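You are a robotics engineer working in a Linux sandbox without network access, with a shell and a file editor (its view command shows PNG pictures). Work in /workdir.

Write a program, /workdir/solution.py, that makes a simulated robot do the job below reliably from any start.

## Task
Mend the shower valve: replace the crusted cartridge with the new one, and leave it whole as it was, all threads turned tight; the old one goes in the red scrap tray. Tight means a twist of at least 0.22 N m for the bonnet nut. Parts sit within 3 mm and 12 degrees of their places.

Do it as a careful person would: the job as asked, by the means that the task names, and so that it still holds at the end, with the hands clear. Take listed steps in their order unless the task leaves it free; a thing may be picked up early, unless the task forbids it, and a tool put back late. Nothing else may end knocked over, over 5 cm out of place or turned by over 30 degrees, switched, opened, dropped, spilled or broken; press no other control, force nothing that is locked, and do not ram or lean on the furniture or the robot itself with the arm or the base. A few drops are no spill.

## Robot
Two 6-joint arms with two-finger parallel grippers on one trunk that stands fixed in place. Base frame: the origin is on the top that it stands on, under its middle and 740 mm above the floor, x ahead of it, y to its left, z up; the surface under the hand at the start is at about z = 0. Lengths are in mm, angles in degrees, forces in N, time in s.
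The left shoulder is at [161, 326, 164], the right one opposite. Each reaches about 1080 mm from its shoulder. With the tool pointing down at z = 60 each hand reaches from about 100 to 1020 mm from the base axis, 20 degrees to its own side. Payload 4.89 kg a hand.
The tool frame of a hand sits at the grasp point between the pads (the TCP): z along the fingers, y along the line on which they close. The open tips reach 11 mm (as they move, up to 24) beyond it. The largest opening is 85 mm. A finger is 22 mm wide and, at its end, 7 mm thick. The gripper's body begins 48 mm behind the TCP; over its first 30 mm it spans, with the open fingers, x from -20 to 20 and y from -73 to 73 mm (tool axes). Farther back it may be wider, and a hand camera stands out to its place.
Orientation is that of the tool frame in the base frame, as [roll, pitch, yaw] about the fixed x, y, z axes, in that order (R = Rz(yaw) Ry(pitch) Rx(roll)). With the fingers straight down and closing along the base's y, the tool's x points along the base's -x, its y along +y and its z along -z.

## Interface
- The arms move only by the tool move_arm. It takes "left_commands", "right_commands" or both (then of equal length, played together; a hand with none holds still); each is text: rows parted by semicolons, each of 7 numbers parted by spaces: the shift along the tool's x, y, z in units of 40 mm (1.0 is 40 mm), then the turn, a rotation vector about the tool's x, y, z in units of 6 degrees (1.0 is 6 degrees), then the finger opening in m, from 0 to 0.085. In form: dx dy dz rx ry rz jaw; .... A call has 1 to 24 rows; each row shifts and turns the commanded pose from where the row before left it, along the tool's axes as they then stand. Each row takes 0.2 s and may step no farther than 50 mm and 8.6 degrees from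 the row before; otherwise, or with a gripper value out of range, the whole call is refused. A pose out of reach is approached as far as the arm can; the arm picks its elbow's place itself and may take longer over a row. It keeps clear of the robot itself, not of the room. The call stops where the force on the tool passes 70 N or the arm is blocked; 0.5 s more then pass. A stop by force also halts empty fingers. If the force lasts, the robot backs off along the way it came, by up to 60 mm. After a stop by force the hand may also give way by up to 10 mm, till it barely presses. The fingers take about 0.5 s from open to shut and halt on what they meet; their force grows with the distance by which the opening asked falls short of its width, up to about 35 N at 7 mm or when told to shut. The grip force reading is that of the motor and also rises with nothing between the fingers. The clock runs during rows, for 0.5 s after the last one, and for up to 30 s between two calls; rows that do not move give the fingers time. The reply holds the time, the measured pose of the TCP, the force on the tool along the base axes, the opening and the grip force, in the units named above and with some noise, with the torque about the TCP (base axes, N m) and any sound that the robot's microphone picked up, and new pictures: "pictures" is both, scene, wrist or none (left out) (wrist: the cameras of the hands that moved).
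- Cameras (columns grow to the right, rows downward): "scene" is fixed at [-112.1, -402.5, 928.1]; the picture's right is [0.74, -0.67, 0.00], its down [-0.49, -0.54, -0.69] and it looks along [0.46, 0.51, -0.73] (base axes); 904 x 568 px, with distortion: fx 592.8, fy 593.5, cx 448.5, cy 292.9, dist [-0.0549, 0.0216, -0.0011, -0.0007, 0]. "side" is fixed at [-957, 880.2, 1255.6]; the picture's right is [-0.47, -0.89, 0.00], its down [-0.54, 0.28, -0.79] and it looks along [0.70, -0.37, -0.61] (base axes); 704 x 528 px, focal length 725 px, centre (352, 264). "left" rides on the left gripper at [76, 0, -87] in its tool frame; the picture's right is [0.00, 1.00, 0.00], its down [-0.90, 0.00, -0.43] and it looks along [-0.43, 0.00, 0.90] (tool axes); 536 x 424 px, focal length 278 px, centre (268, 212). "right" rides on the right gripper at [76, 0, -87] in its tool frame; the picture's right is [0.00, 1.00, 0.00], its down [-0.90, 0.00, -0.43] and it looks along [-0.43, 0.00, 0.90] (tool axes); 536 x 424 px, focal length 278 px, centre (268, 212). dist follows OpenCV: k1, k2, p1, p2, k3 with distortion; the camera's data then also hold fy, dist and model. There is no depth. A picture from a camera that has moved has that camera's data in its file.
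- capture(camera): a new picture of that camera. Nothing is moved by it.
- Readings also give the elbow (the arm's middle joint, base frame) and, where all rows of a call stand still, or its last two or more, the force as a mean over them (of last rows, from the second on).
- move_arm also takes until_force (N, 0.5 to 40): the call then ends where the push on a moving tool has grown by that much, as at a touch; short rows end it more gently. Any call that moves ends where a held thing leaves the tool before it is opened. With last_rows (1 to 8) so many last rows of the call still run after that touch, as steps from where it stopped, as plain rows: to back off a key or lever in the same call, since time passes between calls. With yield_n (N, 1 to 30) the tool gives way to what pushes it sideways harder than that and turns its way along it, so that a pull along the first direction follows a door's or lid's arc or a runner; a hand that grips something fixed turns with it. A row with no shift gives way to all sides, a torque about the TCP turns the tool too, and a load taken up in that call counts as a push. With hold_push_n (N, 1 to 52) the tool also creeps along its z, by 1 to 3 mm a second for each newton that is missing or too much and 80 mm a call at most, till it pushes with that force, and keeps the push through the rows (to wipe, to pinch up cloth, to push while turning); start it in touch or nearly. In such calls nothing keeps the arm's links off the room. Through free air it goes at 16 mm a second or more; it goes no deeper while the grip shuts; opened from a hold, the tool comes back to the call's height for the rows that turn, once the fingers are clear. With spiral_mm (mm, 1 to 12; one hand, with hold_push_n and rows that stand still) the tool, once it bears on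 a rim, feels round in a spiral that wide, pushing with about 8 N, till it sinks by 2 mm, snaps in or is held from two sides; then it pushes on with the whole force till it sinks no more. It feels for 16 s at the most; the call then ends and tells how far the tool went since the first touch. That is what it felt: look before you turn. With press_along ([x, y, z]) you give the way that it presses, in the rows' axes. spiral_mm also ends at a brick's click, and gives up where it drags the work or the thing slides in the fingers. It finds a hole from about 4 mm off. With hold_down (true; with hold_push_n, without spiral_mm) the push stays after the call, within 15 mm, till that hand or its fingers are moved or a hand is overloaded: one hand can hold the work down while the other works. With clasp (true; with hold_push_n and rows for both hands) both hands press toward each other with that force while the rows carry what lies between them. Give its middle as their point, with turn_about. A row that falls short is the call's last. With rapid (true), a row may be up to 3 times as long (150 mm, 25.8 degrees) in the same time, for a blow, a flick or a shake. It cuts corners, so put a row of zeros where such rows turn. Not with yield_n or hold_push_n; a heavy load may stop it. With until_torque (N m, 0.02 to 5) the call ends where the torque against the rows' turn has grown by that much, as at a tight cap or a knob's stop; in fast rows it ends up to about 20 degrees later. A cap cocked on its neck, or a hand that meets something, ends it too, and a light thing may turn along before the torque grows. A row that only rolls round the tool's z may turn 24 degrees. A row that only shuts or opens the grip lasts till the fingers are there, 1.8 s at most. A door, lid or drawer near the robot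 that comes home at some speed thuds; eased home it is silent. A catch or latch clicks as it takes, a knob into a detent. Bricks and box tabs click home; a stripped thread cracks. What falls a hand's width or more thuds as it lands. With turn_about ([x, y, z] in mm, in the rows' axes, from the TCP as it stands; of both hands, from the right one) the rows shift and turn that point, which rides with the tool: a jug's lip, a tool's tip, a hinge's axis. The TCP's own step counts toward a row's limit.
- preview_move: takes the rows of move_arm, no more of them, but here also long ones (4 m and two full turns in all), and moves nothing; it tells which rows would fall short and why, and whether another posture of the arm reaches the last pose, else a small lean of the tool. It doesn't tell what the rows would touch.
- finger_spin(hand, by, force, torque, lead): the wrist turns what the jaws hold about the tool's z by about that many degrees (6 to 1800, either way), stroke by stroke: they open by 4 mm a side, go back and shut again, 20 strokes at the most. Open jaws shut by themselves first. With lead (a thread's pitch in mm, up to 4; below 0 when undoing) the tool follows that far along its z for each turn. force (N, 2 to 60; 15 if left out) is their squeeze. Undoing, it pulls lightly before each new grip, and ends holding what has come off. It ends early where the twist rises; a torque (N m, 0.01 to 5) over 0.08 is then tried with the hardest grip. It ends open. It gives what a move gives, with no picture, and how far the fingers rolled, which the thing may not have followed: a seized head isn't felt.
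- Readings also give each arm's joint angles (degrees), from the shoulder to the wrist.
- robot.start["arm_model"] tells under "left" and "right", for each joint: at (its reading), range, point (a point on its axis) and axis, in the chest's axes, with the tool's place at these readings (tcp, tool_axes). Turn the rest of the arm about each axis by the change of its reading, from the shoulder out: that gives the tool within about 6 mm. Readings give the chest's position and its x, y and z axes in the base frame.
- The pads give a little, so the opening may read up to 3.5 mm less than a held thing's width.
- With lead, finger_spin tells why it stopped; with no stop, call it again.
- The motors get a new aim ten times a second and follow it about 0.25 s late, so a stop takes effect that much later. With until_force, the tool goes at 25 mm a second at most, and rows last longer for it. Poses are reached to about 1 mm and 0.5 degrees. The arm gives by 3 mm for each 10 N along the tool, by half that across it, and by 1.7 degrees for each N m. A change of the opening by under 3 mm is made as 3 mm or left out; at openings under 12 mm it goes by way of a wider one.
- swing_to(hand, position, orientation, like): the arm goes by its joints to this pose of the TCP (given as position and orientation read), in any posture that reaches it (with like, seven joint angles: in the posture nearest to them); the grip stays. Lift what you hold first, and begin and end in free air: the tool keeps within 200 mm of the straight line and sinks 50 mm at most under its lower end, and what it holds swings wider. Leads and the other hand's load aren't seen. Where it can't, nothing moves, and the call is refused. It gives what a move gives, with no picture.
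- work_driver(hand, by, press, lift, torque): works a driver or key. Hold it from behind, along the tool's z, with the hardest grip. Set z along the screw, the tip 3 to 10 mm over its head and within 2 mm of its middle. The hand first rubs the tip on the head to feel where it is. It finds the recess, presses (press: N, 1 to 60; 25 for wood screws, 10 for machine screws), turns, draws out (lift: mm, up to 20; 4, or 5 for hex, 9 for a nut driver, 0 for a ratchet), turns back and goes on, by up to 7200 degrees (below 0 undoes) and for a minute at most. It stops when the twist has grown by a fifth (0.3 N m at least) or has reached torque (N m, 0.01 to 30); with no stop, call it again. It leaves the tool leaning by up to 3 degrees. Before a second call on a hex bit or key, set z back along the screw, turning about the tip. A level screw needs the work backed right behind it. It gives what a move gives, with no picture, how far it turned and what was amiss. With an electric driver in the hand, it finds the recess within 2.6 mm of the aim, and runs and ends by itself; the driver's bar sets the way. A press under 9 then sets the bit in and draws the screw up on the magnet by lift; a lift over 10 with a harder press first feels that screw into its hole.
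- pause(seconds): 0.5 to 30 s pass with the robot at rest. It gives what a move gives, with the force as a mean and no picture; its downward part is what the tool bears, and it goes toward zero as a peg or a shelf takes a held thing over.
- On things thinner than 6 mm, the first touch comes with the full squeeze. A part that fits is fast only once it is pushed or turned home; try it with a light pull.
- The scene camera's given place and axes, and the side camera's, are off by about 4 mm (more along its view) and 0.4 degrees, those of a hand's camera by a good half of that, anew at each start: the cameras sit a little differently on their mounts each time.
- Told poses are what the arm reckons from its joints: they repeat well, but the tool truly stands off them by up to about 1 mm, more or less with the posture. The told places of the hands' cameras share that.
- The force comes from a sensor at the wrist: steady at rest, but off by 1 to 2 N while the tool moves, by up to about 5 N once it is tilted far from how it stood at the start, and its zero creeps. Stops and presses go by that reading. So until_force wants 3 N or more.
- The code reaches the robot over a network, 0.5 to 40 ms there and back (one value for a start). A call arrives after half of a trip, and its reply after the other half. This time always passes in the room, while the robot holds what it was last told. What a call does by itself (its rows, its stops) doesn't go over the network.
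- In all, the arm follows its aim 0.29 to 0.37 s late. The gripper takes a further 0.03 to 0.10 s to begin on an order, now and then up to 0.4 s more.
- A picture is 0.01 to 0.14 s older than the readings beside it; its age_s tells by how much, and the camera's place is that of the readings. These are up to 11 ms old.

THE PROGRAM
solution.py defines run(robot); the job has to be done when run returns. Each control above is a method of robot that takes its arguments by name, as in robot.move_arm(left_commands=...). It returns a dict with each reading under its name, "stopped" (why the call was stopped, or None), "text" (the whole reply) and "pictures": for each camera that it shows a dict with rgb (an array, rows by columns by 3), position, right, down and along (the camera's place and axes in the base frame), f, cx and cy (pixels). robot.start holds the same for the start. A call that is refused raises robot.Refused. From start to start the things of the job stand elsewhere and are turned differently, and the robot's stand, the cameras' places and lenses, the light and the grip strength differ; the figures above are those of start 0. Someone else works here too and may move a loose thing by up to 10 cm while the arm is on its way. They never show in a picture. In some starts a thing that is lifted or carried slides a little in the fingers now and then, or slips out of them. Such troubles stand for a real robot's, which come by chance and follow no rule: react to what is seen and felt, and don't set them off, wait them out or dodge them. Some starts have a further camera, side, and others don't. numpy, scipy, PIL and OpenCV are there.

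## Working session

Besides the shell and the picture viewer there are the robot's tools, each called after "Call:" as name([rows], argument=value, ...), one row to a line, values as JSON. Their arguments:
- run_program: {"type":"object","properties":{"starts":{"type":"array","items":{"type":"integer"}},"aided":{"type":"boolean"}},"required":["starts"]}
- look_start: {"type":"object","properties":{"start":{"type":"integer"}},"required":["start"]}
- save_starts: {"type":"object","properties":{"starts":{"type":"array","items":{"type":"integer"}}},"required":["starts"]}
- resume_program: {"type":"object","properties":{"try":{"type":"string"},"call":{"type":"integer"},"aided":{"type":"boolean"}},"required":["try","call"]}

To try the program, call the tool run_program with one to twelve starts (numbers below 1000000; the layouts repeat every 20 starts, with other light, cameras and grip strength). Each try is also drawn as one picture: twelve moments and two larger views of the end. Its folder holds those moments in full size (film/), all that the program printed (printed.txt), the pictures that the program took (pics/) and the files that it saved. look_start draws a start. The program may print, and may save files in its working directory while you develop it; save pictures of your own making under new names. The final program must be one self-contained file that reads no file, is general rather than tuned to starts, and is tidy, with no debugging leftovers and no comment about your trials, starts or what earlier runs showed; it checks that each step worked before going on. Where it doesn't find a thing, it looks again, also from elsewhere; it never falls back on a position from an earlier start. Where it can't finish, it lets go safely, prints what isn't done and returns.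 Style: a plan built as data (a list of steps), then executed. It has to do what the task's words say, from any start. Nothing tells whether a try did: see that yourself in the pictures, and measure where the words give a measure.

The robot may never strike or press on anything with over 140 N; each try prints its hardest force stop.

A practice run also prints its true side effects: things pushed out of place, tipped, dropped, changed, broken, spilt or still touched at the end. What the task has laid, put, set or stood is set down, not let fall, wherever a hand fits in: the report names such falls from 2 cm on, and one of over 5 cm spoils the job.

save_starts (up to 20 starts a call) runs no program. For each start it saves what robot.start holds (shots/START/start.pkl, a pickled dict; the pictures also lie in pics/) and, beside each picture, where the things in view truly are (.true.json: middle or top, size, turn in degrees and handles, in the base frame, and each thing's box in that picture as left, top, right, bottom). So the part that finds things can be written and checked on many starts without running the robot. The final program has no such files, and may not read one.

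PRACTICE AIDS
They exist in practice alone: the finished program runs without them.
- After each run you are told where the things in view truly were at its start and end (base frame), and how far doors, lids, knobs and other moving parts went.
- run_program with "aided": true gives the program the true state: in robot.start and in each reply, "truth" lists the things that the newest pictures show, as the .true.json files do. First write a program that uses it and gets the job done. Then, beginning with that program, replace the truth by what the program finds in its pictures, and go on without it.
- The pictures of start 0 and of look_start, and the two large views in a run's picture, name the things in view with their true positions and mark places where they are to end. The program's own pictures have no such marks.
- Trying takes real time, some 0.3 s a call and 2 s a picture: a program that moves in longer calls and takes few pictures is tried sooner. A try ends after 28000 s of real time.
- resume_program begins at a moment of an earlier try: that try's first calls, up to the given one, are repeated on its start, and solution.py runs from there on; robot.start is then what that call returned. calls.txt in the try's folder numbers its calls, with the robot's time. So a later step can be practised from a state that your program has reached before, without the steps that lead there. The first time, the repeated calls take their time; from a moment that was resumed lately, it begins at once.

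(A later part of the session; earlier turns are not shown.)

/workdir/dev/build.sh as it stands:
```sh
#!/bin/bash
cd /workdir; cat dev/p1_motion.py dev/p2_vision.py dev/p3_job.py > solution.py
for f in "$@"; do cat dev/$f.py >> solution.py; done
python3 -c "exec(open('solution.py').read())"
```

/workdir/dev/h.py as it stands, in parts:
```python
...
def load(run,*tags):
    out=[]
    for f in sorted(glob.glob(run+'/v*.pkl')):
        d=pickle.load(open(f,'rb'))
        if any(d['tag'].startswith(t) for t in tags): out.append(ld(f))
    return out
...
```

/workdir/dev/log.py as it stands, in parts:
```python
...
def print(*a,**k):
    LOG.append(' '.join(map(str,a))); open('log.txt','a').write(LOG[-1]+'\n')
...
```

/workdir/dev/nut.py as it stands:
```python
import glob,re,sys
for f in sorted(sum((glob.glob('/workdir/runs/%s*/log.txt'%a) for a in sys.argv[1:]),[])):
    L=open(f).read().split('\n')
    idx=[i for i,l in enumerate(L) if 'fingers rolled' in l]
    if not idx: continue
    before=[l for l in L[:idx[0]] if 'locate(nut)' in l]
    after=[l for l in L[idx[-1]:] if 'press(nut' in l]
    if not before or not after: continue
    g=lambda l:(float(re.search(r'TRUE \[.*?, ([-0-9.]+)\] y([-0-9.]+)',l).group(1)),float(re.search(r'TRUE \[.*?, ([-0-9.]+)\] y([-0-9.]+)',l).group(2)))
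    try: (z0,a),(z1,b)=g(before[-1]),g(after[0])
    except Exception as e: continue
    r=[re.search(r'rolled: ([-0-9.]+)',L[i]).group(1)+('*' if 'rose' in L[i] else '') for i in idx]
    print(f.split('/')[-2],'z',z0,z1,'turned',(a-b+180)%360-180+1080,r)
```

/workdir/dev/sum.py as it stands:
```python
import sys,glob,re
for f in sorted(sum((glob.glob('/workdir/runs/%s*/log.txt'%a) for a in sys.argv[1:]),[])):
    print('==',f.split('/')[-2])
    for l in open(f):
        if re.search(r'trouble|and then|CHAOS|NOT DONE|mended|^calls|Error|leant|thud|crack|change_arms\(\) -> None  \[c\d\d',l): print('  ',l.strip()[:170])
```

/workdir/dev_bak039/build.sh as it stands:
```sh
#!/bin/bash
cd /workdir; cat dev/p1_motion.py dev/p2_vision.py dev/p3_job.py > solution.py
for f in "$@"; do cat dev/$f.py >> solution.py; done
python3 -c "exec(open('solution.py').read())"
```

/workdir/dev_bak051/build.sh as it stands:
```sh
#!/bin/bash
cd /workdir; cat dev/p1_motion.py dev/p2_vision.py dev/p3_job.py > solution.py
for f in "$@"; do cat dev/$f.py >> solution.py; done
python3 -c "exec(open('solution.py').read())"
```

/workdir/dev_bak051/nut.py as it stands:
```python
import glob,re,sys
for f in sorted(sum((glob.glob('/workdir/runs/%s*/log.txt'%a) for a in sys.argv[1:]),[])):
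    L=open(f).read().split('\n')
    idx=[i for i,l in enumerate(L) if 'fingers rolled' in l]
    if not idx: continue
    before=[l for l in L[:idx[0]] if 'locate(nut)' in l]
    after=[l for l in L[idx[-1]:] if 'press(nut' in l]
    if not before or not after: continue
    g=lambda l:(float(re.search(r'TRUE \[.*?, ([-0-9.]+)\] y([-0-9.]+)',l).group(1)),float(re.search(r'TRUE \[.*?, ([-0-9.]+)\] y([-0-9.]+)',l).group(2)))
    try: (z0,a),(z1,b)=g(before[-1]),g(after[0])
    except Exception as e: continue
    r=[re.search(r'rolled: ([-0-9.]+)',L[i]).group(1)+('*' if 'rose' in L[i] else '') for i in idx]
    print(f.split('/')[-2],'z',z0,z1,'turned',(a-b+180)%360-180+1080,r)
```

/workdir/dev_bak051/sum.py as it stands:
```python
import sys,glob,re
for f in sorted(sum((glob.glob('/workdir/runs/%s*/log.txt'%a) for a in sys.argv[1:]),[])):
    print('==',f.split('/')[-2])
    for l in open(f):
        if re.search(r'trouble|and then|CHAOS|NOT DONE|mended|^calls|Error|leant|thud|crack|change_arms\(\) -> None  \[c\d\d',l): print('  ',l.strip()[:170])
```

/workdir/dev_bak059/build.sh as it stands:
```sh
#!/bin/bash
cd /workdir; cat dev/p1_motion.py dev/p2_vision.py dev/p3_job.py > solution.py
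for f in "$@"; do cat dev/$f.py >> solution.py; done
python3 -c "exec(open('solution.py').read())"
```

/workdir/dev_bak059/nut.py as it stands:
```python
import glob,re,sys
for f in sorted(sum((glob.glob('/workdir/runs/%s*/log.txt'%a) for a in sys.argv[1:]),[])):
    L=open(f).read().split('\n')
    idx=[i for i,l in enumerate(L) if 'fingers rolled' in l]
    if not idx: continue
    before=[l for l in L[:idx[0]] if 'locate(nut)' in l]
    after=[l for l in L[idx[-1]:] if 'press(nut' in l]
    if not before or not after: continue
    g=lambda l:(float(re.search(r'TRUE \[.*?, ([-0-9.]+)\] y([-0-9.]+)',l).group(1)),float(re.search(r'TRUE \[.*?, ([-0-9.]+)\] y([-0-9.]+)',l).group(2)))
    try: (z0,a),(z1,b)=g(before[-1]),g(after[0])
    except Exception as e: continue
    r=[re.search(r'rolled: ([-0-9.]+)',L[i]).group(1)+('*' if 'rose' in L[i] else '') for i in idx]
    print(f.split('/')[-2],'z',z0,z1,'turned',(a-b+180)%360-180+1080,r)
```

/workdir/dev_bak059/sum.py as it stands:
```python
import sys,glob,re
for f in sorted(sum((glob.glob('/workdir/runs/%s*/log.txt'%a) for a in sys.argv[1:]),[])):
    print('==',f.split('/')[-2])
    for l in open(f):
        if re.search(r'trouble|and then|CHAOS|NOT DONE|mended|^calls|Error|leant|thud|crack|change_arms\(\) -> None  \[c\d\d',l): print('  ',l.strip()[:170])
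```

Call:
run_program(starts=[406,407,408,409,410,411,412,413,414,415,416,417], aided=true)

```text
start 406: the program ran to its end; ended at 738 s after 453 calls; force stops 0; side effects: none; picture: runs/062_start406/film.png
truly, at the start (base frame, mm): new cartridge middle [213.0, -90.0, 41.0], turned -89.0 degrees; lever handle middle [282.0, 90.0, 113.0], turned -90.0 degrees; trim sleeve middle [310.0, 90.0, 72.0], turned -90.0 degrees; red scrap tray top [227.0, 349.0, 4.0], turned -114.0 degrees; green coil middle [510.0, 630.0, 14.0], turned -173.0 degrees; leaflet middle [616.0, 54.0, 133.0], turned -99.0 degrees
truly, at the end (base frame, mm): new cartridge middle [308.0, 90.0, 77.0], turned -89.0 degrees; lever handle middle [281.0, 89.0, 114.0], turned -90.0 degrees; trim sleeve middle [310.0, 90.0, 72.0], turned -90.0 degrees; crusted cartridge middle [265.0, 332.0, 45.0], turned 66.0 degrees; red scrap tray top [227.0, 349.0, 4.0], turned -114.0 degrees; leaflet middle [616.0, 54.0, 133.0], turned -99.0 degrees
the valve is mended | calls 453 time 738.5 cpu 39 | troubles 0

start 407: the program ran to its end; ended at 802 s after 480 calls; force stops 0; side effects: none; picture: runs/062_start407/film.png
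truly, at the start (base frame, mm): new cartridge middle [184.0, -290.0, 41.0], turned -1.0 degrees; lever handle middle [282.0, -10.0, 113.0], turned -90.0 degrees; trim sleeve middle [310.0, -10.0, 72.0], turned -90.0 degrees; red scrap tray top [279.0, 267.0, 4.0], turned -110.0 degrees; leaflet middle [569.0, 38.0, 133.0], turned -82.0 degrees; green coil middle [510.0, 530.0, 14.0], turned -173.0 degrees
truly, at the end (base frame, mm): new cartridge middle [309.0, -10.0, 77.0], turned -91.0 degrees; lever handle middle [282.0, -10.0, 114.0], turned -90.0 degrees; trim sleeve middle [310.0, -10.0, 72.0], turned -94.0 degrees; crusted cartridge middle [279.0, 267.0, 45.0], turned -88.0 degrees; red scrap tray top [279.0, 267.0, 4.0], turned -110.0 degrees; leaflet middle [569.0, 38.0, 133.0], turned -82.0 degrees
the valve is mended | calls 480 time 801.7 cpu 43 | troubles 1

start 408: the program ran to its end; ended at 806 s after 494 calls; force stops 0; side effects: none; picture: runs/062_start408/film.png
truly, at the start (base frame, mm): new cartridge middle [280.0, -104.0, 41.0], turned -131.0 degrees; lever handle middle [282.0, 140.0, 113.0], turned -90.0 degrees; trim sleeve middle [310.0, 140.0, 72.0], turned -90.0 degrees; red scrap tray top [254.0, 418.0, 4.0], turned -98.0 degrees; leaflet middle [586.0, 234.0, 133.0], turned -106.0 degrees; green coil middle [510.0, 680.0, 14.0], turned -173.0 degrees; scrap tray middle [254.0, 418.0, 15.0], turned -98.0 degrees
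truly, at the end (base frame, mm): new cartridge middle [309.0, 140.0, 77.0], turned -89.0 degrees; lever handle middle [282.0, 140.0, 114.0], turned -90.0 degrees; trim sleeve middle [310.0, 140.0, 72.0], turned -90.0 degrees; crusted cartridge middle [292.0, 412.0, 45.0], turned -98.0 degrees; red scrap tray top [254.0, 418.0, 4.0], turned -98.0 degrees; leaflet middle [586.0, 234.0, 133.0], turned -106.0 degrees
the valve is mended | calls 494 time 805.6 cpu 67 | troubles 1

start 409: the program ran to its end; ended at 1108 s after 633 calls; force stops 0; side effects: none; picture: runs/062_start409/film.png
truly, at the start (base frame, mm): new cartridge middle [157.0, -318.0, 41.0], turned -45.0 degrees; lever handle middle [282.0, -110.0, 113.0], turned -90.0 degrees; trim sleeve middle [310.0, -110.0, 72.0], turned -90.0 degrees; red scrap tray top [201.0, 170.0, 4.0], turned -78.0 degrees; leaflet middle [554.0, -196.0, 133.0], turned -100.0 degrees
truly, at the end (base frame, mm): new cartridge middle [308.0, -110.0, 77.0], turned -91.0 degrees; lever handle middle [282.0, -110.0, 114.0], turned -90.0 degrees; trim sleeve middle [310.0, -110.0, 72.0], turned -87.0 degrees; crusted cartridge middle [203.0, 171.0, 45.0], turned 132.0 degrees; red scrap tray top [201.0, 170.0, 4.0], turned -78.0 degrees; leaflet middle [555.0, -196.0, 133.0], turned -100.0 degrees
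the valve is mended | calls 633 time 1107.8 cpu 156 | troubles 4

start 410: the program ran to its end; ended at 721 s after 420 calls; force stops 0; side effects: none; picture: runs/062_start410/film.png
truly, at the start (base frame, mm): new cartridge middle [286.0, -90.0, 41.0], turned 103.0 degrees; lever handle middle [232.0, 140.0, 113.0], turned -90.0 degrees; trim sleeve middle [260.0, 140.0, 72.0], turned -90.0 degrees; red scrap tray top [315.0, 432.0, 4.0], turned -113.0 degrees; leaflet middle [545.0, 50.0, 133.0], turned -81.0 degrees; scrap tray middle [315.0, 432.0, 15.0], turned -113.0 degrees; green coil middle [460.0, 680.0, 14.0], turned -173.0 degrees
truly, at the end (base frame, mm): new cartridge middle [259.0, 140.0, 77.0], turned -90.0 degrees; lever handle middle [232.0, 140.0, 114.0], turned -90.0 degrees; trim sleeve middle [260.0, 140.0, 72.0], turned -89.0 degrees; crusted cartridge middle [315.0, 430.0, 45.0], turned 7.0 degrees; red scrap tray top [315.0, 432.0, 4.0], turned -113.0 degrees; leaflet middle [545.0, 50.0, 133.0], turned -81.0 degrees
the valve is mended | calls 420 time 721.0 cpu 39 | troubles 0

start 411: the program ran to its end; ended at 843 s after 511 calls; force stops 0; side effects: none; picture: runs/062_start411/film.png
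truly, at the start (base frame, mm): new cartridge middle [317.0, -188.0, 41.0], turned 99.0 degrees; lever handle middle [282.0, 40.0, 113.0], turned -90.0 degrees; trim sleeve middle [310.0, 40.0, 72.0], turned -90.0 degrees; red scrap tray top [258.0, 350.0, 4.0], turned -122.0 degrees; leaflet middle [561.0, -45.0, 133.0], turned -108.0 degrees; scrap tray middle [258.0, 350.0, 15.0], turned -122.0 degrees; green coil middle [510.0, 580.0, 14.0], turned -173.0 degrees
truly, at the end (base frame, mm): lever handle middle [282.0, 39.0, 114.0], turned -89.0 degrees; trim sleeve middle [310.0, 40.0, 72.0], turned -90.0 degrees; crusted cartridge middle [275.0, 341.0, 45.0], turned -152.0 degrees; red scrap tray top [258.0, 350.0, 4.0], turned -122.0 degrees; leaflet middle [567.0, -44.0, 133.0], turned -107.0 degrees
the valve is mended | calls 511 time 843.0 cpu 65 | troubles 2

start 412: the program ran to its end; ended at 739 s after 439 calls; force stops 0; side effects: none; picture: runs/062_start412/film.png
truly, at the start (base frame, mm): new cartridge middle [201.0, -65.0, 41.0], turned 122.0 degrees; lever handle middle [282.0, -110.0, 113.0], turned -90.0 degrees; trim sleeve middle [310.0, -110.0, 72.0], turned -90.0 degrees; red scrap tray top [172.0, 117.0, 4.0], turned -74.0 degrees; leaflet middle [645.0, -123.0, 133.0], turned -93.0 degrees
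truly, at the end (base frame, mm): lever handle middle [281.0, -110.0, 114.0], turned -91.0 degrees; trim sleeve middle [310.0, -110.0, 72.0], turned -90.0 degrees; crusted cartridge middle [169.0, 114.0, 45.0], turned -14.0 degrees; red scrap tray top [172.0, 117.0, 4.0], turned -74.0 degrees; leaflet middle [645.0, -123.0, 133.0], turned -93.0 degrees
the valve is mended | calls 439 time 739.3 cpu 40 | troubles 0

start 413: the program ran to its end; ended at 830 s after 503 calls; force stops 0; side effects: none; picture: runs/062_start413/film.png
truly, at the start (base frame, mm): new cartridge middle [124.0, 131.0, 41.0], turned 43.0 degrees; lever handle middle [282.0, 190.0, 113.0], turned -90.0 degrees; trim sleeve middle [310.0, 190.0, 72.0], turned -90.0 degrees; red scrap tray top [430.0, 485.0, 4.0], turned -78.0 degrees; leaflet middle [580.0, 141.0, 133.0], turned -71.0 degrees; green coil middle [510.0, 730.0, 14.0], turned -173.0 degrees; scrap tray middle [430.0, 485.0, 15.0], turned -78.0 degrees
truly, at the end (base frame, mm): new cartridge middle [308.0, 190.0, 77.0], turned -88.0 degrees; lever handle middle [281.0, 190.0, 114.0], turned -90.0 degrees; trim sleeve middle [310.0, 190.0, 72.0], turned -90.0 degrees; crusted cartridge middle [433.0, 487.0, 45.0], turned 155.0 degrees; red scrap tray top [430.0, 485.0, 4.0], turned -78.0 degrees; leaflet middle [580.0, 141.0, 133.0], turned -71.0 degrees
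the valve is mended | calls 503 time 829.6 cpu 60 | troubles 1

start 414: the program ran to its end; ended at 802 s after 461 calls; force stops 0; side effects: none; picture: runs/062_start414/film.png
truly, at the start (base frame, mm): new cartridge middle [242.0, -241.0, 41.0], turned -26.0 degrees; lever handle middle [232.0, -60.0, 113.0], turned -90.0 degrees; trim sleeve middle [260.0, -60.0, 72.0], turned -90.0 degrees; red scrap tray top [217.0, 235.0, 4.0], turned -118.0 degrees; leaflet middle [541.0, -41.0, 133.0], turned -86.0 degrees
truly, at the end (base frame, mm): new cartridge middle [258.0, -60.0, 77.0], turned -89.0 degrees; lever handle middle [232.0, -60.0, 114.0], turned -91.0 degrees; trim sleeve middle [260.0, -60.0, 72.0], turned -90.0 degrees; crusted cartridge middle [221.0, 235.0, 45.0], turned 122.0 degrees; red scrap tray top [217.0, 235.0, 4.0], turned -118.0 degrees; leaflet middle [541.0, -41.0, 133.0], turned -86.0 degrees
the valve is mended | calls 461 time 801.9 cpu 58 | troubles 2

start 415: the program ran to its end; ended at 797 s after 449 calls; force stops 0; side effects: none; picture: runs/062_start415/film.png
truly, at the start (base frame, mm): new cartridge middle [331.0, -184.0, 41.0], turned 99.0 degrees; lever handle middle [282.0, -10.0, 113.0], turned -90.0 degrees; trim sleeve middle [310.0, -10.0, 72.0], turned -90.0 degrees; red scrap tray top [254.0, 232.0, 4.0], turned -64.0 degrees; leaflet middle [593.0, -113.0, 133.0], turned -80.0 degrees; scrap tray middle [254.0, 232.0, 15.0], turned -64.0 degrees; green coil middle [510.0, 530.0, 14.0], turned -173.0 degrees
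truly, at the end (base frame, mm): lever handle middle [282.0, -10.0, 114.0], turned -90.0 degrees; trim sleeve middle [310.0, -10.0, 72.0], turned -90.0 degrees; crusted cartridge middle [255.0, 233.0, 45.0], turned -94.0 degrees; red scrap tray top [254.0, 232.0, 4.0], turned -64.0 degrees; leaflet middle [593.0, -113.0, 133.0], turned -80.0 degrees; scrap tray middle [254.0, 232.0, 15.0], turned -64.0 degrees
the valve is mended | calls 449 time 797.0 cpu 50 | troubles 0

start 416: the program ran to its end; ended at 726 s after 434 calls; force stops 0; side effects: none; picture: runs/062_start416/film.png
truly, at the start (base frame, mm): new cartridge middle [86.0, 145.0, 41.0], turned -129.0 degrees; lever handle middle [182.0, 140.0, 113.0], turned -90.0 degrees; trim sleeve middle [210.0, 140.0, 72.0], turned -90.0 degrees; red scrap tray top [286.0, 374.0, 4.0], turned -103.0 degrees; green coil middle [410.0, 681.0, 14.0], turned -173.0 degrees; leaflet middle [527.0, 120.0, 133.0], turned -83.0 degrees; scrap tray middle [286.0, 374.0, 15.0], turned -103.0 degrees
truly, at the end (base frame, mm): new cartridge middle [208.0, 140.0, 77.0], turned -92.0 degrees; lever handle middle [182.0, 140.0, 114.0], turned -90.0 degrees; trim sleeve middle [210.0, 140.0, 72.0], turned -90.0 degrees; crusted cartridge middle [288.0, 375.0, 45.0], turned 167.0 degrees; red scrap tray top [286.0, 374.0, 4.0], turned -103.0 degrees; leaflet middle [527.0, 120.0, 133.0], turned -83.0 degrees; scrap tray middle [286.0, 374.0, 15.0], turned -103.0 degrees
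the valve is mended | calls 434 time 725.7 cpu 41 | troubles 0

start 417: the program ran to its end; ended at 915 s after 508 calls; force stops 0; side effects: none; picture: runs/062_start417/film.png
truly, at the start (base frame, mm): new cartridge middle [370.0, -222.0, 41.0], turned 111.0 degrees; lever handle middle [282.0, -10.0, 113.0], turned -90.0 degrees; trim sleeve middle [310.0, -10.0, 72.0], turned -90.0 degrees; red scrap tray top [259.0, 274.0, 4.0], turned -88.0 degrees; leaflet middle [592.0, -124.0, 133.0], turned -110.0 degrees; scrap tray middle [259.0, 274.0, 15.0], turned -88.0 degrees
truly, at the end (base frame, mm): new cartridge middle [308.0, -10.0, 77.0], turned -91.0 degrees; lever handle middle [282.0, -10.0, 114.0], turned -90.0 degrees; trim sleeve middle [310.0, -10.0, 72.0], turned -90.0 degrees; crusted cartridge middle [261.0, 273.0, 45.0], turned -29.0 degrees; red scrap tray top [259.0, 274.0, 4.0], turned -88.0 degrees; leaflet middle [592.0, -124.0, 133.0], turned -110.0 degrees
the valve is mended | calls 508 time 915.3 cpu 150 | troubles 2
```

```bash
cd /workdir; python3 dev/sum.py 062; python3 dev/nut.py 062; cut -c1-210 runs/062_start411/log.txt | head -90
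```

```text
== 062_start406
   the valve is mended
   calls 453 time 738.5 cpu 39
== 062_start407
   trouble: the sleeve has slid in the fingers
   the valve is mended
   calls 480 time 801.7 cpu 43
== 062_start408
   trouble: stopped in row 7 (left hand): the held thing left the tool; the commanded pose is now the measured one
   the valve is mended
   calls 494 time 805.6 cpu 67
== 062_start409
   trouble: stopped in row 7 (left hand): the held thing left the tool; the commanded pose is now the measured one
   trouble: no way to the handle
   trouble: the sleeve has slid in the fingers
   trouble: stopped in row 4 (right hand): the held thing left the tool; the commanded pose is now the measured one
   the valve is mended
   calls 633 time 1107.8 cpu 156
== 062_start410
   the valve is mended
   calls 420 time 721.0 cpu 39
== 062_start411
   trouble: the new cartridge has slid in the fingers
   trouble: the nut is no longer where it was
   the valve is mended
   calls 511 time 843.0 cpu 65
== 062_start412
   the valve is mended
   calls 439 time 739.3 cpu 40
== 062_start413
   trouble: the handle is no longer where it was
   the valve is mended
   calls 503 time 829.6 cpu 60
== 062_start414
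   trouble: stopped in row 5 (left hand): the held thing left the tool; the commanded pose is now the measured one
   trouble: the nut has slid in the fingers
   the valve is mended
   calls 461 time 801.9 cpu 58
== 062_start415
   the valve is mended
   calls 449 time 797.0 cpu 50
== 062_start416
   the valve is mended
   calls 434 time 725.7 cpu 41
== 062_start417
   trouble: stopped in row 14 (left hand): the held thing left the tool; the commanded pose is now the measured one
   trouble: the handle has slid in the fingers
   the valve is mended
   calls 508 time 915.3 cpu 150
062_start406 z 76.0 71.0 turned 1100.0 ['1060.0', '29.0*']
062_start407 z 76.0 71.0 turned 1100.0 ['920.0', '130.0*']
062_start408 z 76.0 71.0 turned 1101.0 ['1020.0', '67.0*']
062_start409 z 76.0 71.0 turned 1102.0 ['1020.0', '68.0*']
062_start410 z 76.0 71.0 turned 1099.0 ['1080.0', '9.0*']
062_start411 z 76.0 71.0 turned 1103.0 ['1085.0*']
062_start412 z 76.0 71.0 turned 1102.0 ['1040.0', '38.0*']
062_start413 z 76.0 71.0 turned 1099.0 ['1070.0', '19.0*']
062_start414 z 76.0 71.0 turned 1101.0 ['1087.0*']
062_start415 z 76.0 71.0 turned 1103.0 ['920.0', '127.0*']
062_start416 z 76.0 71.0 turned 1100.0 ['1083.0*']
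062_start417 z 76.0 71.0 turned 1100.0 ['920.0', '131.0*']
clear the idle arm away
    change_arms() -> None  [c4 v0 0.0s] 
find the valve and the scrap tray
    map_bench([4]) -> [2]  [c16 v4 0.1s] ([(319, -196), (510, 576)], [-790.0, -736.0])
    find_large(valve, [4]) -> (0.69, <310.3 39.5 1.4 y-180 t0>)  [c16 v4 3.6s] 
    find_large(tray, [4]) -> (0.82, <257.1 349.5 -0.6 y149 t0>)  [c16 v4 2.4s] 
    find_large(leaflet, [4]) -> (0.95, <471.8 -16.1 1.5 y-19 t1>)  [c16 v4 0.7s] 
    calibrate([4]) -> [4]  [c28 v8 1.0s] <310.2 40.5 0.0 y-180 t0> mount [-1.13 -0.57  1.19]
    map_bench([4]) -> [2]  [c28 v8 0.3s] ([(317, -192), (510, 574)], [-790.0, -736.0])
find the new cartridge
    map_bench([4], new cartridge) -> [2]  [c40 v12 0.3s] ([(316, -195), (511, 576)], [-790.0, -736.0])
    recognise(new cartridge, [ 316.54 -195.46    0.  ], [3]) -> (0.84, <315.5 -188.1 0.6 y-171 t0>)  [c49 v15 4.0s] v15
    locate(new cartridge) -> <315.4 -188.2 0.0 y-171 t0>  [c49 v15 5.3s] mid [ 317.1  -187.93   41.2 ] TRUE [317.0, -188.0, 41.0] y-171.0 t0
take the handle off
    recognise(handle, [310.19  40.47  97.5 ], [2]) -> (0.88, <310.3 41.5 98.8 y1 t3>)  [c55 v17 0.0s] v17
    locate(handle) -> <310.2 40.5 97.5 y1 t0>  [c55 v17 0.4s] mid [282.69  39.85 113.8 ] TRUE [282.0, 40.0, 113.0] y0.0 t2
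    choose_grasps(handle, <310.2 40.5 97.5 y1 t0>, [84]) -> [9]  [c55 v17 0.7s] tool <310.2 40.5 125.5 y1 t0> w36
    lower(-6.00, 5) -> True  [c71 v21 0.0s] at <436.0 255.7 -0.5 y0 t0> F [ 0.  -0.4  1.7]
    recognise(handle, [435.5  256.06   0.  ], [2]) -> (0.81, <435.7 255.5 0.8 y-1 t1>)  [c80 v24 0.0s] v24
    locate(handle) -> <436.1 255.2 0.0 y-1 t0>  [c80 v24 0.4s] mid [408.65 255.46  16.3 ] TRUE [408.0, 256.0, 16.0] y-1.0 t0
take the sleeve off
    recognise(sleeve, [310.19  40.47  50.  ], [2]) -> (0.87, <310.9 40.7 51.1 y0 t1>)  [c86 v26 0.0s] v26
    locate(sleeve) -> <310.2 40.5 50.0 y0 t0>  [c86 v26 0.4s] mid [310.19  40.47  72.15] TRUE [310.0, 40.0, 72.0] y0.0 t0
    choose_grasps(sleeve, <310.2 40.5 50.0 y0 t0>, [84]) -> [22]  [c86 v26 1.6s] tool <310.2 40.5 80.0 y-150 t0> w60
   [95 148s move_arm] heard: pop
      held 0.74 0.77 moved [-2.76 -0.14  0.75] tilt 4.0 w 59.1 v29 <309.7 40.6 136.2 y0 t0>
      held 0.74 0.75 moved [-0.99 -0.25  0.23] tilt 0.2 w 59.1 v30 <200.6 -184.0 22.5 y0 t0>
    lower(-6.00, 5) -> True  [c102 v30 0.0s] at <200.7 -183.5 -0.1 y0 t0> F [-0.3 -0.5  0.7]
      held 0.74 0.74 moved [ 0.11 -0.18 -0.49] tilt 1.4 w 59.1 v31 <200.7 -183.5 -0.1 y0 t0>
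    recognise(sleeve, [ 200. -184.    0.], [2]) -> (0.83, <201.1 -183.1 0.2 y-0 t1>)  [c111 v33 0.0s] v33
    locate(sleeve) -> <200.2 -183.7 0.0 y0 t0>  [c111 v33 0.5s] mid [ 200.23 -183.66   22.15] TRUE [200.0, -184.0, 22.0] y0.0 t0
unscrew the bonnet nut
    recognise(nut, [310.19  40.47  55.  ], [2]) -> (0.90, <310.5 39.9 56.6 y-1 t1>)  [c117 v35 0.0s] v35
    locate(nut) -> <310.2 40.5 55.0 y0 t0>  [c117 v35 0.5s] mid [310.19  40.47  71.15] TRUE [310.0, 40.0, 71.0] y0.0 t0
    choose_grasps(nut, <310.2 40.5 55.0 y0 t0>, [84]) -> [22]  [c117 v35 1.7s] tool <310.2 40.5 80.0 y30 t0> w54
    unscrew(55.00) -> None  [c183 v37 0.1s] 
    lower(-6.00, 5) -> True  [c191 v39 0.0s] at <456.5 127.6 -0.6 y0 t0> F [-0.1 -0.9  0.9]
    recognise(nut, [456. 128.   0.], [2]) -> (0.90, <456.6 128.5 0.5 y-2 t1>)  [c200 v42 0.0s] v42
    locate(nut) -> <456.8 128.5 0.0 y0 t0>  [c200 v42 0.4s] mid [456.82 128.47  16.15] TRUE [456.0, 128.0, 16.0] y-31.0 t0
put the crusted cartridge in the scrap tray
    recognise(tray, [257.12 349.53   0.  ], [2]) -> (0.82, <257.9 350.1 -4.2 y148 t1>)  [c206 v44 0.0s] v44
    locate(tray) -> <258.2 350.0 -0.0 y148 t0>  [c206 v44 0.4s] mid [258.19 349.97  15.  ] TRUE [258.0, 350.0, 4.0] y-32.0 tNone
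    recognise(old cartridge, [310.19  40.47  36.  ], [2]) -> (0.87, <310.4 40.0 36.9 y0 t0>)  [c212 v46 0.0s] v46
    locate(old cartridge) -> <310.2 40.5 36.0 y0 t0>  [c212 v46 0.4s] mid [308.44  40.46  77.2 ] TRUE [308.0, 40.0, 77.0] y0.0 t0
    choose_grasps(old cartridge, <310.2 40.5 36.0 y0 t0>, [180]) -> [9]  [c212 v46 1.2s] tool <310.2 40.5 92.0 y0 t0> w35
    lower(-2.00, 5) -> True  [c228 v50 0.0s] at <275.7 339.5 4.0 y-61 t0> F [ 0.2 -0.2  1.9]
    recognise(tray, [258.19 349.97  -0.  ], [2]) -> (0.83, <258.2 350.3 -3.7 y148 t1>)  [c237 v53 0.0s] v53
    locate(tray) -> <258.4 350.0 -0.0 y148 t0>  [c237 v53 0.4s] mid [258.4  349.95  15.  ] TRUE [258.0, 350.0, 4.0] y-32.0 tNone
    recognise(old cartridge, [275.23 339.5    4.  ], [2]) -> (0.87, <275.8 339.7 4.9 y-61 t0>)  [c243 v55 0.1s] v55
    locate(old cartridge) -> <275.8 339.7 4.9 y-61 t0>  [c243 v55 0.4s] mid [274.8  341.13  46.13] TRUE [275.0, 341.0, 45.0] y-62.0 t0
put the new cartridge in
    recognise(new cartridge, [ 315.37 -188.21    0.  ], [3]) -> (0.83, <315.6 -188.3 0.5 y-171 t0>)  [c252 v58 0.1s] v58
    locate(new cartridge) -> <315.5 -188.3 0.0 y-171 t0>  [c252 v58 0.6s] mid [ 317.24 -188.02   41.2 ] TRUE [317.0, -188.0, 41.0] y-171.0 t0
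    choose_grasps(new cartridge, <315.5 -188.3 0.0 y-171 t0>, [1]) -> [9]  [c252 v58 0.1s] tool <315.5 -188.3 56.0 y-171 t0> w35
      held 0.12 0.34 moved [ 2.32  0.04 29.07] tilt 10.5 w 8.7 v62 <311.4 41.0 84.8 y0 t0>
  trouble: the new cartridge has slid in the fingers
      held 0.11 0.34 moved [ 5.33 -0.02 21.04] tilt 0.3 w 8.7 v63 <311.3 40.8 84.5 y0 t1>
      held 0.04 0.21 moved [-12.08  -0.02  29.44] tilt 19.5 w 9.3 v64 <362.9 -144.7 24.1 y-0 t1>
    lower(-6.00, 5) -> False  [c277 v64 0.0s] at <361.5 -143.9 -7.3 y-0 t0> F [-2.9  0.2  8.9]
      held 0.00 0.20 moved [-14.29  -0.04  29.37] tilt 19.6 w 8.7 v65 <361.6 -143.9 -7.3 y-0 t0>
    let_go() -> None  [c280 v65 1.2s] 
    recognise(new cartridge, [ 361.75 -144.      0.  ], [3]) -> (0.89, <433.0 -144.0 20.5 y0 t90>)  [c289 v68 3.9s] v68
    recognise(new cartridge, [ 432.97 -144.02   20.53], [3]) -> (0.87, <432.1 -143.7 20.2 y2 t91>)  [c298 v71 5.1s] v71
    locate(new cartridge) -> <432.1 -143.7 20.2 y2 t91>  [c298 v71 9.9s] mid [ 390.9  -143.23   18.64] TRUE [391.0, -144.0, 19.0] y0.0 t90
    choose_grasps(new cartridge, <432.1 -143.7 20.2 y2 t91>, [216], False) -> [17]  [c298 v71 2.7s] tool <394.0 -144.4 31.9 y-179 t46> w35
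      held 0.73 0.73 moved [ 0.72 -0.58 -0.22] tilt 1.7 w 34.8 v74 <432.4 -143.5 55.5 y-179 t90>
      held 0.68 0.68 moved [-0.6  -0.48  1.05] tilt 0.9 w 34.5 v75 <386.2 -311.6 22.2 y0 t0>
    lower(-6.00, 5) -> True  [c315 v75 0.0s] at <385.6 -312.0 0.6 y0 t0> F [-0.9  1.3  1.7]
      held 0.68 0.68 moved [-0.38 -0.51  0.69] tilt 1.0 w 34.5 v76 <385.7 -312.0 0.6 y0 t0>
    recognise(new cartridge, [ 385.75 -312.      0.  ], [3]) -> (0.80, <384.1 -312.3 0.5 y-5 t0>)  [c327 v79 0.1s] v79
    locate(new cartridge) -> <384.0 -312.4 0.0 y174 t0>  [c327 v79 0.6s] mid [ 385.75 -312.6    41.2 ] TRUE [386.0, -313.0, 41.0] y172.0 t0
    choose_grasps(new cartridge, <384.0 -312.4 0.0 y174 t0>, [1]) -> [9]  [c327 v79 0.1s] tool <384.0 -312.4 56.0 y174 t0> w35
    lower(31.00, 10) -> True  [c345 v83 0.0s] at <310.8 39.5 36.0 y0 t0> F [-0.4 -0.3  1.7]
    recognise(new cartridge, [310.19  40.47  36.  ], [3]) -> (0.89, <310.3 39.8 37.0 y-1 t0>)  [c356 v86 0.1s] v86
    locate(new cartridge) -> <310.2 40.5 36.0 y0 t0>  [c356 v86 0.5s] mid [308.44  40.46  77.2 ] TRUE [308.0, 40.0, 77.0] y-1.0 t0
    choose_grasps(new cartridge, <310.2 40.5 36.0 y0 t0>, [1]) -> [9]  [c356 v86 0.1s] tool <310.2 40.5 92.0 y0 t0> w35
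    press(new cartridge, <310.2 40.5 36.0 y0 t0>) -> 35.40  [c361 v86 0.1s] TRUE [308.0, 40.0, 77.0] y-1.0 t0
screw the bonnet nut on tight
    recognise(nut, [456.82 128.47   0.  ], [2]) -> (0.90, <456.6 128.5 0.9 y2 t1>)  [c367 v88 0.0s] v88
    locate(nut) -> <456.8 128.4 0.0 y0 t0>  [c367 v88 0.4s] mid [456.84 128.45  16.15] TRUE [456.0, 128.0, 16.0] y-31.0 t0
    choose_grasps(nut, <456.8 128.4 0.0 y0 t0>, [12]) -> [22]  [c367 v88 0.3s] tool <456.8 128.4 25.0 y30 t0> w54
      confirm nut 0.01 1.4 v90 TRUE [441.0, 70.0, 16.0] y-31.0 t0
  trouble: the nut is no longer where it was
    let_go() -> None  [c375 v90 0.0s] 
    recognise(nut, [456.84 128.45   0.  ], [2]) -> (0.87, <441.5 70.6 0.6 y1 t0>)  [c381 v92 2.0s] v92
    recognise(nut, [441.53  70.58   0.63], [2]) -> (0.90, <441.4 70.7 0.4 y-2 t0>)  [c387 v94 2.0s] v94
    locate(nut) -> <441.6 70.8 0.0 y0 t0>  [c387 v94 4.7s] mid [441.57  70.79  16.15] TRUE [441.0, 70.0, 16.0] y-31.0 t0
    choose_grasps(nut, <441.6 70.8 0.0 y0 t0>, [12]) -> [12]  [c387 v94 0.2s] tool <441.6 70.8 25.0 y-165 t0> w54
    lower(55.00, 10) -> True  [c404 v98 0.0s] at <310.5 40.0 60.4 y0 t0> F [-0.9 -0.5  2.2]
    recognise(nut, [310.19  40.47  60.  ], [2]) -> (0.86, <310.1 40.3 61.2 y0 t0>)  [c413 v100 0.0s] v100
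```

View /workdir/runs/062_start411/film.png

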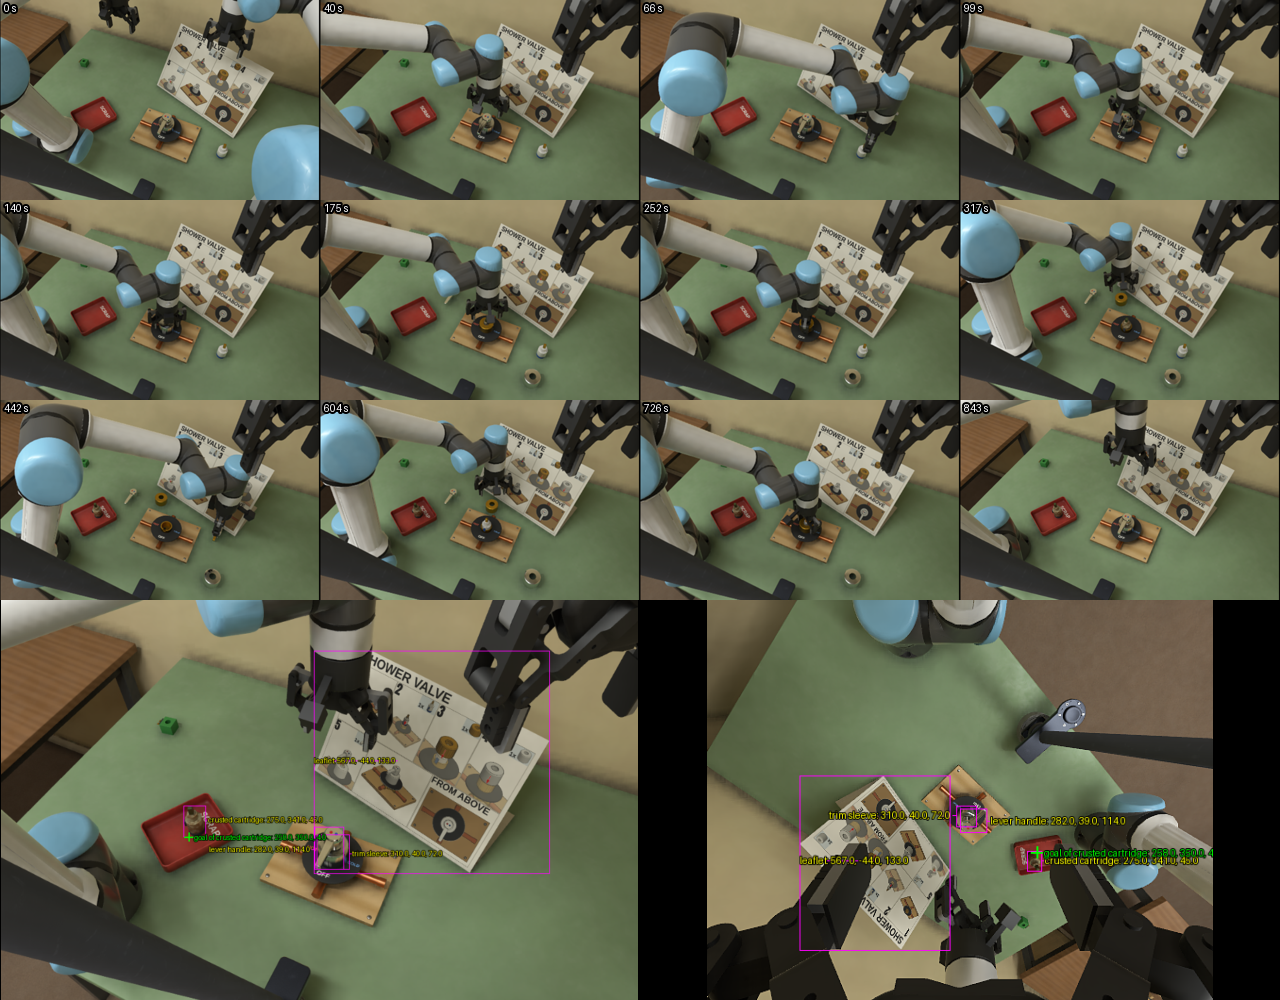

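```bash
cd /workdir; python3 - <<'E'
import glob,pickle
for run in ('062_start411','062_start409'):
    last=None
    for f in sorted(glob.glob('runs/%s/v*.pkl'%run)):
        d=pickle.load(open(f,'rb'))
        for t in d['truth'] or []:
            if t['name']=='leaflet':
                k=(tuple(t['centre']),t['yaw'])
                if k!=last: print(run,f[-8:],d['call'],d['tag'],k,'| prev seen',prev if last else None)
                last=k; prev=(f[-8:],d['call'])
E
grep -n "trouble" -B3 -A12 runs/062_start409/log.txt | cut -c1-200 | head -60; python3 dev/pk.py runs/062_start411/v06[2-7].pkl -c 3
```

```text
062_start411 v002.pkl 10  ((561.0, -45.0, 133.0), -108.0) | prev seen None
062_start411 v065.pkl 278 gauge new cartridge ((567.0, -44.0, 133.0), -107.0) | prev seen ('v064.pkl', 275)
062_start409 v003.pkl 13  ((554.0, -196.0, 133.0), -100.0) | prev seen None
062_start409 v021.pkl 83 locate handle ((555.0, -196.0, 133.0), -100.0) | prev seen ('v020.pkl', 74)
16-    recognise(handle, [ 310.16 -109.66   97.5 ], [2]) -> (0.90, <310.2 -110.2 98.8 y0 t2>)  [c64 v17 0.0s] v17
17-    locate(handle) -> <310.2 -109.7 97.5 y0 t0>  [c64 v17 0.5s] mid [ 282.66 -109.68  113.8 ] TRUE [282.0, -110.0, 113.0] y0.0 t2
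18-    choose_grasps(handle, <310.2 -109.7 97.5 y0 t0>, [84]) -> [10]  [c64 v17 0.8s] tool <310.2 -109.7 125.5 y0 t0> w36
19:  trouble: stopped in row 7 (left hand): the held thing left the tool; the commanded pose is now the measured one
20-    let_go() -> None  [c80 v20 0.0s] 
21-    recognise(handle, [ 333.11 -222.1     0.  ], [2]) -> (0.82, <442.6 -272.4 18.0 y-22 t90>)  [c86 v22 6.3s] v22
22-    recognise(handle, [ 442.64 -272.39   17.98], [2]) -> (0.84, <443.2 -274.1 18.2 y-23 t90>)  [c92 v24 7.9s] v24
23-    locate(handle) -> <443.2 -274.1 18.2 y-23 t90>  [c92 v24 15.1s] mid [ 438.21 -242.87   13.45] TRUE [438.0, -241.0, 13.0] y-23.0 t90
24-    choose_grasps(handle, <443.2 -274.1 18.2 y-23 t90>, [540], False) -> [0]  [c92 v24 0.5s] []
25:  trouble: no way to the handle
26-    let_go() -> None  [c94 v24 0.0s] 
27-    change_arms(handle) -> None  [c96 v24 0.0s] 
28-    calibrate() -> [4]  [c109 v28 0.8s] <309.9 -111.1 0.0 y0 t0> mount [-1.83  2.41  2.15]
29-    recognise(handle, [ 443.17 -274.09   18.17], [2]) -> (0.81, <439.2 -274.7 17.6 y-25 t90>)  [c115 v30 6.9s] v30
30-    locate(handle) -> <439.2 -274.7 17.6 y-25 t90>  [c115 v30 7.3s] mid [ 436.01 -243.25   12.95] TRUE [438.0, -241.0, 13.0] y-23.0 t90
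31-    choose_grasps(handle, <439.2 -274.7 17.6 y-25 t90>, [540], False) -> [0]  [c115 v30 0.4s] []
32-      drag line True <431.0 -240.5 45.5 y-30 t0> <430.8 -240.9 28.7 y-30 t0> [0.6 0.2 1.4] 0.0
33-      drag line False <431.0 -240.5 45.4 y-30 t0> <430.8 -240.8 42.5 y-30 t0> [-2.1 -0.3  9.2] 0.0
34-      drag line False <398.1 -268.9 45.5 y-30 t0> <396.3 -269.8 42.5 y-30 t0> [2.6 1.9 7.9] 0.0
35-      drag line False <396.3 -270.2 112.3 y-30 t0> <396.3 -269.8 112.5 y-30 t0> [ 0.   0.  -0.2] 0.0
36-    drag(handle, <439.2 -274.7 17.6 y-25 t90>) -> None  [c123 v30 0.2s] <404.7 -303.6 17.6 y-25 t90> F [ 0.   0.  -0.2]
37-    recognise(handle, [ 404.72 -303.56   17.63], [2]) -> (0.83, <405.5 -303.9 15.1 y-34 t89>)  [c129 v32 5.7s] v32
--
110-    locate(sleeve) -> <328.0 -328.1 0.0 y0 t0>  [c457 v100 0.5s] mid [ 328.05 -328.12   22.15] TRUE [329.0, -327.0, 22.0] y0.0 t0
111-    choose_grasps(sleeve, <328.0 -328.1 0.0 y0 t0>, [12]) -> [22]  [c457 v100 0.3s] tool <328.0 -328.1 30.0 y-120 t0> w60
112-      held 0.47 0.83 moved [0.12 0.13 3.54] tilt 0.4 w 58.3 v104 <309.7 -111.3 135.2 y0 t0>
113:  trouble: the sleeve has slid in the fingers
114-    let_go() -> None  [c480 v105 2.1s] 
115-    recognise(sleeve, [ 326.68 -306.51    0.  ], [2]) -> (0.84, <416.3 -388.1 29.5 y148 t90>)  [c487 v107 1.3s] v107
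116-    recognise(sleeve, [ 416.32 -388.06   29.49], [2]) -> (0.89, <416.1 -388.1 30.3 y148 t89>)  [c495 v109 1.8s] v109
117-    locate(sleeve) -> <416.1 -388.1 30.3 y148 t89>  [c495 v109 4.1s] mid [ 397.4  -376.23   30.64] TRUE [398.0, -375.0, 29.0] y148.0 t90
118-    choose_grasps(sleeve, <416.1 -388.1 30.3 y148 t89>, [216], False) -> [14]  [c495 v109 1.4s] tool <397.4 -376.2 30.6 y-32 t1> w60
119-      held 0.74 0.73 moved [-0.01 -0.01 -0.34] tilt 1.3 w 58.3 v112 <415.9 -387.8 54.0 y148 t89>
120-      held 0.69 0.69 moved [-1.43 -0.1   1.87] tilt 0.8 w 58.3 v113 <308.7 -339.6 52.3 y31 t90>
121-    lower(24.00, 5) -> True  [c511 v113 0.0s] at <308.6 -339.5 30.4 y30 t90> F [-1.2 -0.3  1. ]
122-    recognise(sleeve, [ 308.86 -339.14   30.  ], [2]) -> (0.81, <308.2 -337.9 29.6 y30 t89>)  [c520 v116 0.0s] v116
123-    locate(sleeve) -> <308.2 -337.9 29.6 y30 t89>  [c520 v116 0.5s] mid [ 327.34 -326.74   30.12] TRUE [328.0, -326.0, 30.0] y30.0 t90
124-    choose_grasps(sleeve, <308.2 -337.9 29.6 y30 t89>, [216], False) -> [24]  [c520 v116 2.9s] tool <327.3 -326.7 30.1 y-150 t29> w60
125-      held 0.68 0.75 moved [-1.32  0.06  1.13] tilt 1.3 w 58.3 v119 <307.3 -337.8 51.4 y30 t89>
--
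128-    locate(sleeve) -> <328.7 -328.9 0.0 y90 t0>  [c545 v123 0.6s] mid [ 328.73 -328.86   22.15] TRUE [329.0, -328.0, 22.0] y77.0 t0
129-    choose_grasps(sleeve, <328.7 -328.9 0.0 y90 t0>, [12]) -> [22]  [c545 v123 0.3s] tool <328.7 -328.9 30.0 y0 t0> w60
130-      held 0.71 0.72 moved [-0.18  0.07  0.1 ] tilt 0.6 w 58.9 v126 <328.4 -329.3 21.7 y90 t0>
131:  trouble: stopped in row 4 (right hand): the held thing left the tool; the commanded pose is now the measured one
132-    let_go() -> None  [c561 v126 0.0s] 
133-    recognise(sleeve, [ 324.11 -271.45    0.  ], [2]) -> (0.87, <328.4 -307.5 0.1 y-1 t0>)  [c567 v128 1.7s] v128
134-    locate(sleeve) -> <328.6 -307.5 0.0 y66 t0>  [c567 v128 2.2s] mid [ 328.62 -307.55   22.15] TRUE [329.0, -307.0, 22.0] y69.0 t0
135-    choose_grasps(sleeve, <328.6 -307.5 0.0 y66 t0>, [12]) -> [22]  [c567 v128 0.3s] tool <328.6 -307.5 30.0 y66 t0> w60
136-    lower(46.00, 10) -> True  [c583 v132 0.0s] at <310.1 -110.6 51.4 y0 t0> F [-0.8 -0.4  1.2]
137-    recognise(sleeve, [ 309.9  -111.12   51.  ], [2]) -> (0.90, <310.4 -110.9 51.9 y0 t0>)  [c591 v134 0.0s] v134
138-    locate(sleeve) -> <309.9 -111.1 50.0 y0 t0>  [c591 v134 0.5s] mid [ 309.9  -111.12   72.15] TRUE [310.0, -110.0, 73.0] y3.0 t0
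139-    choose_grasps(sleeve, <309.9 -111.1 50.0 y0 t0>, [1]) -> [22]  [c591 v134 0.1s] tool <309.9 -111.1 80.0 y90 t0> w60
140-   [595 1058s move_arm] heard: snap
141-    press(sleeve, <309.9 -111.1 50.0 y0 t0>) -> 50.33  [c596 v134 0.1s] TRUE [310.0, -110.0, 72.0] y3.0 t0
142-put the handle back
143-    recognise(handle, [416.93 129.37   0.  ], [2]) -> (0.82, <417.4 129.6 0.2 y49 t1>)  [c602 v136 0.0s] v136
```

View /workdir/dev/a.png

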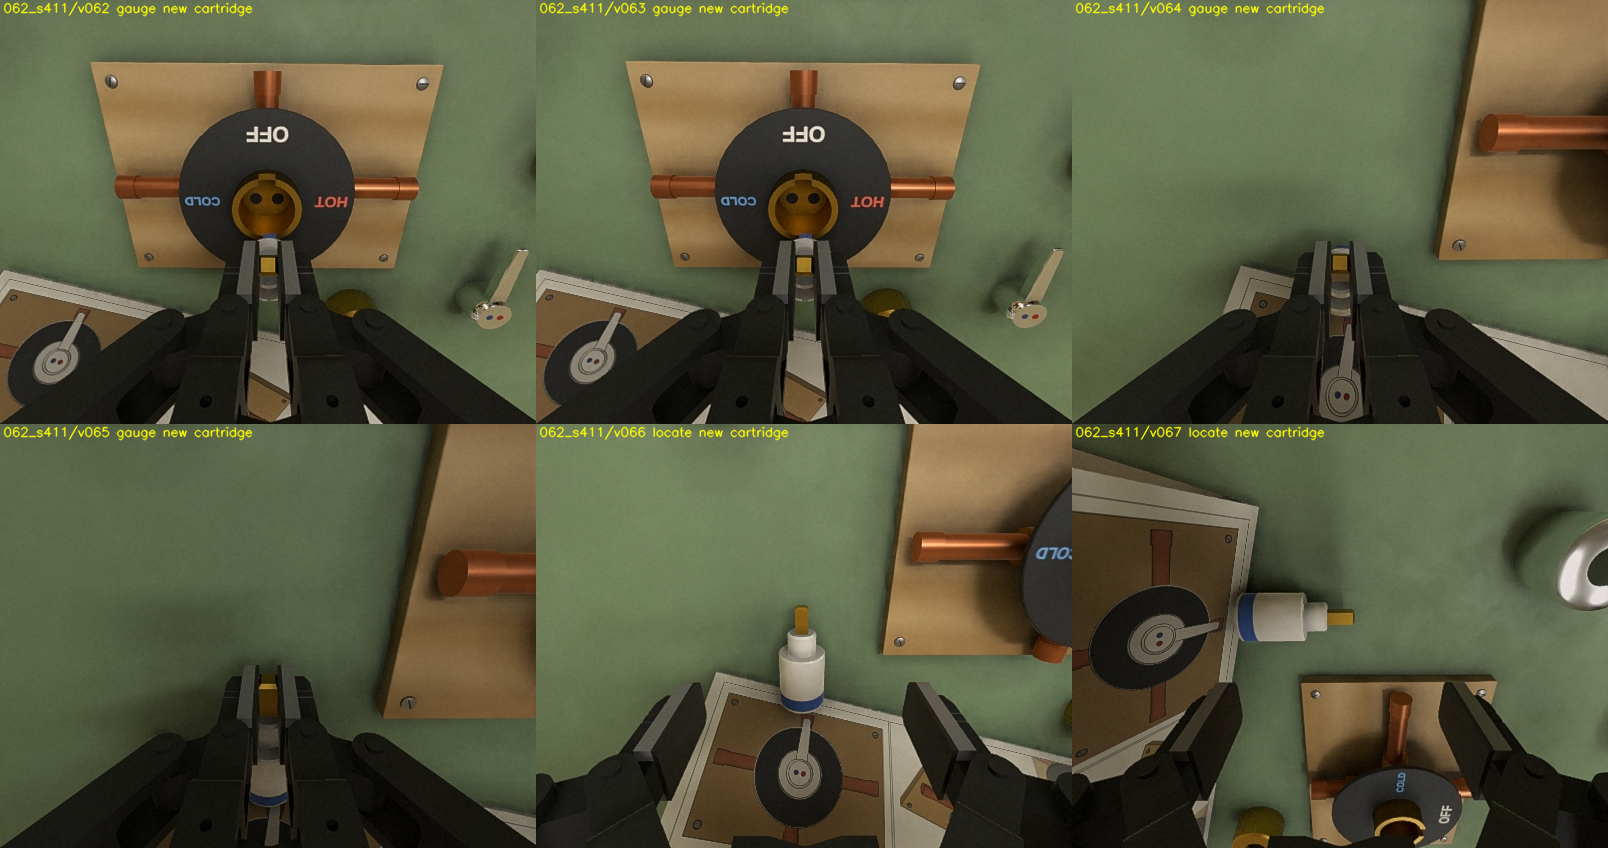

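```bash
cd /workdir; dev/build.sh; cmp solution.py dev/final060.py && echo same
```

```text
same
```

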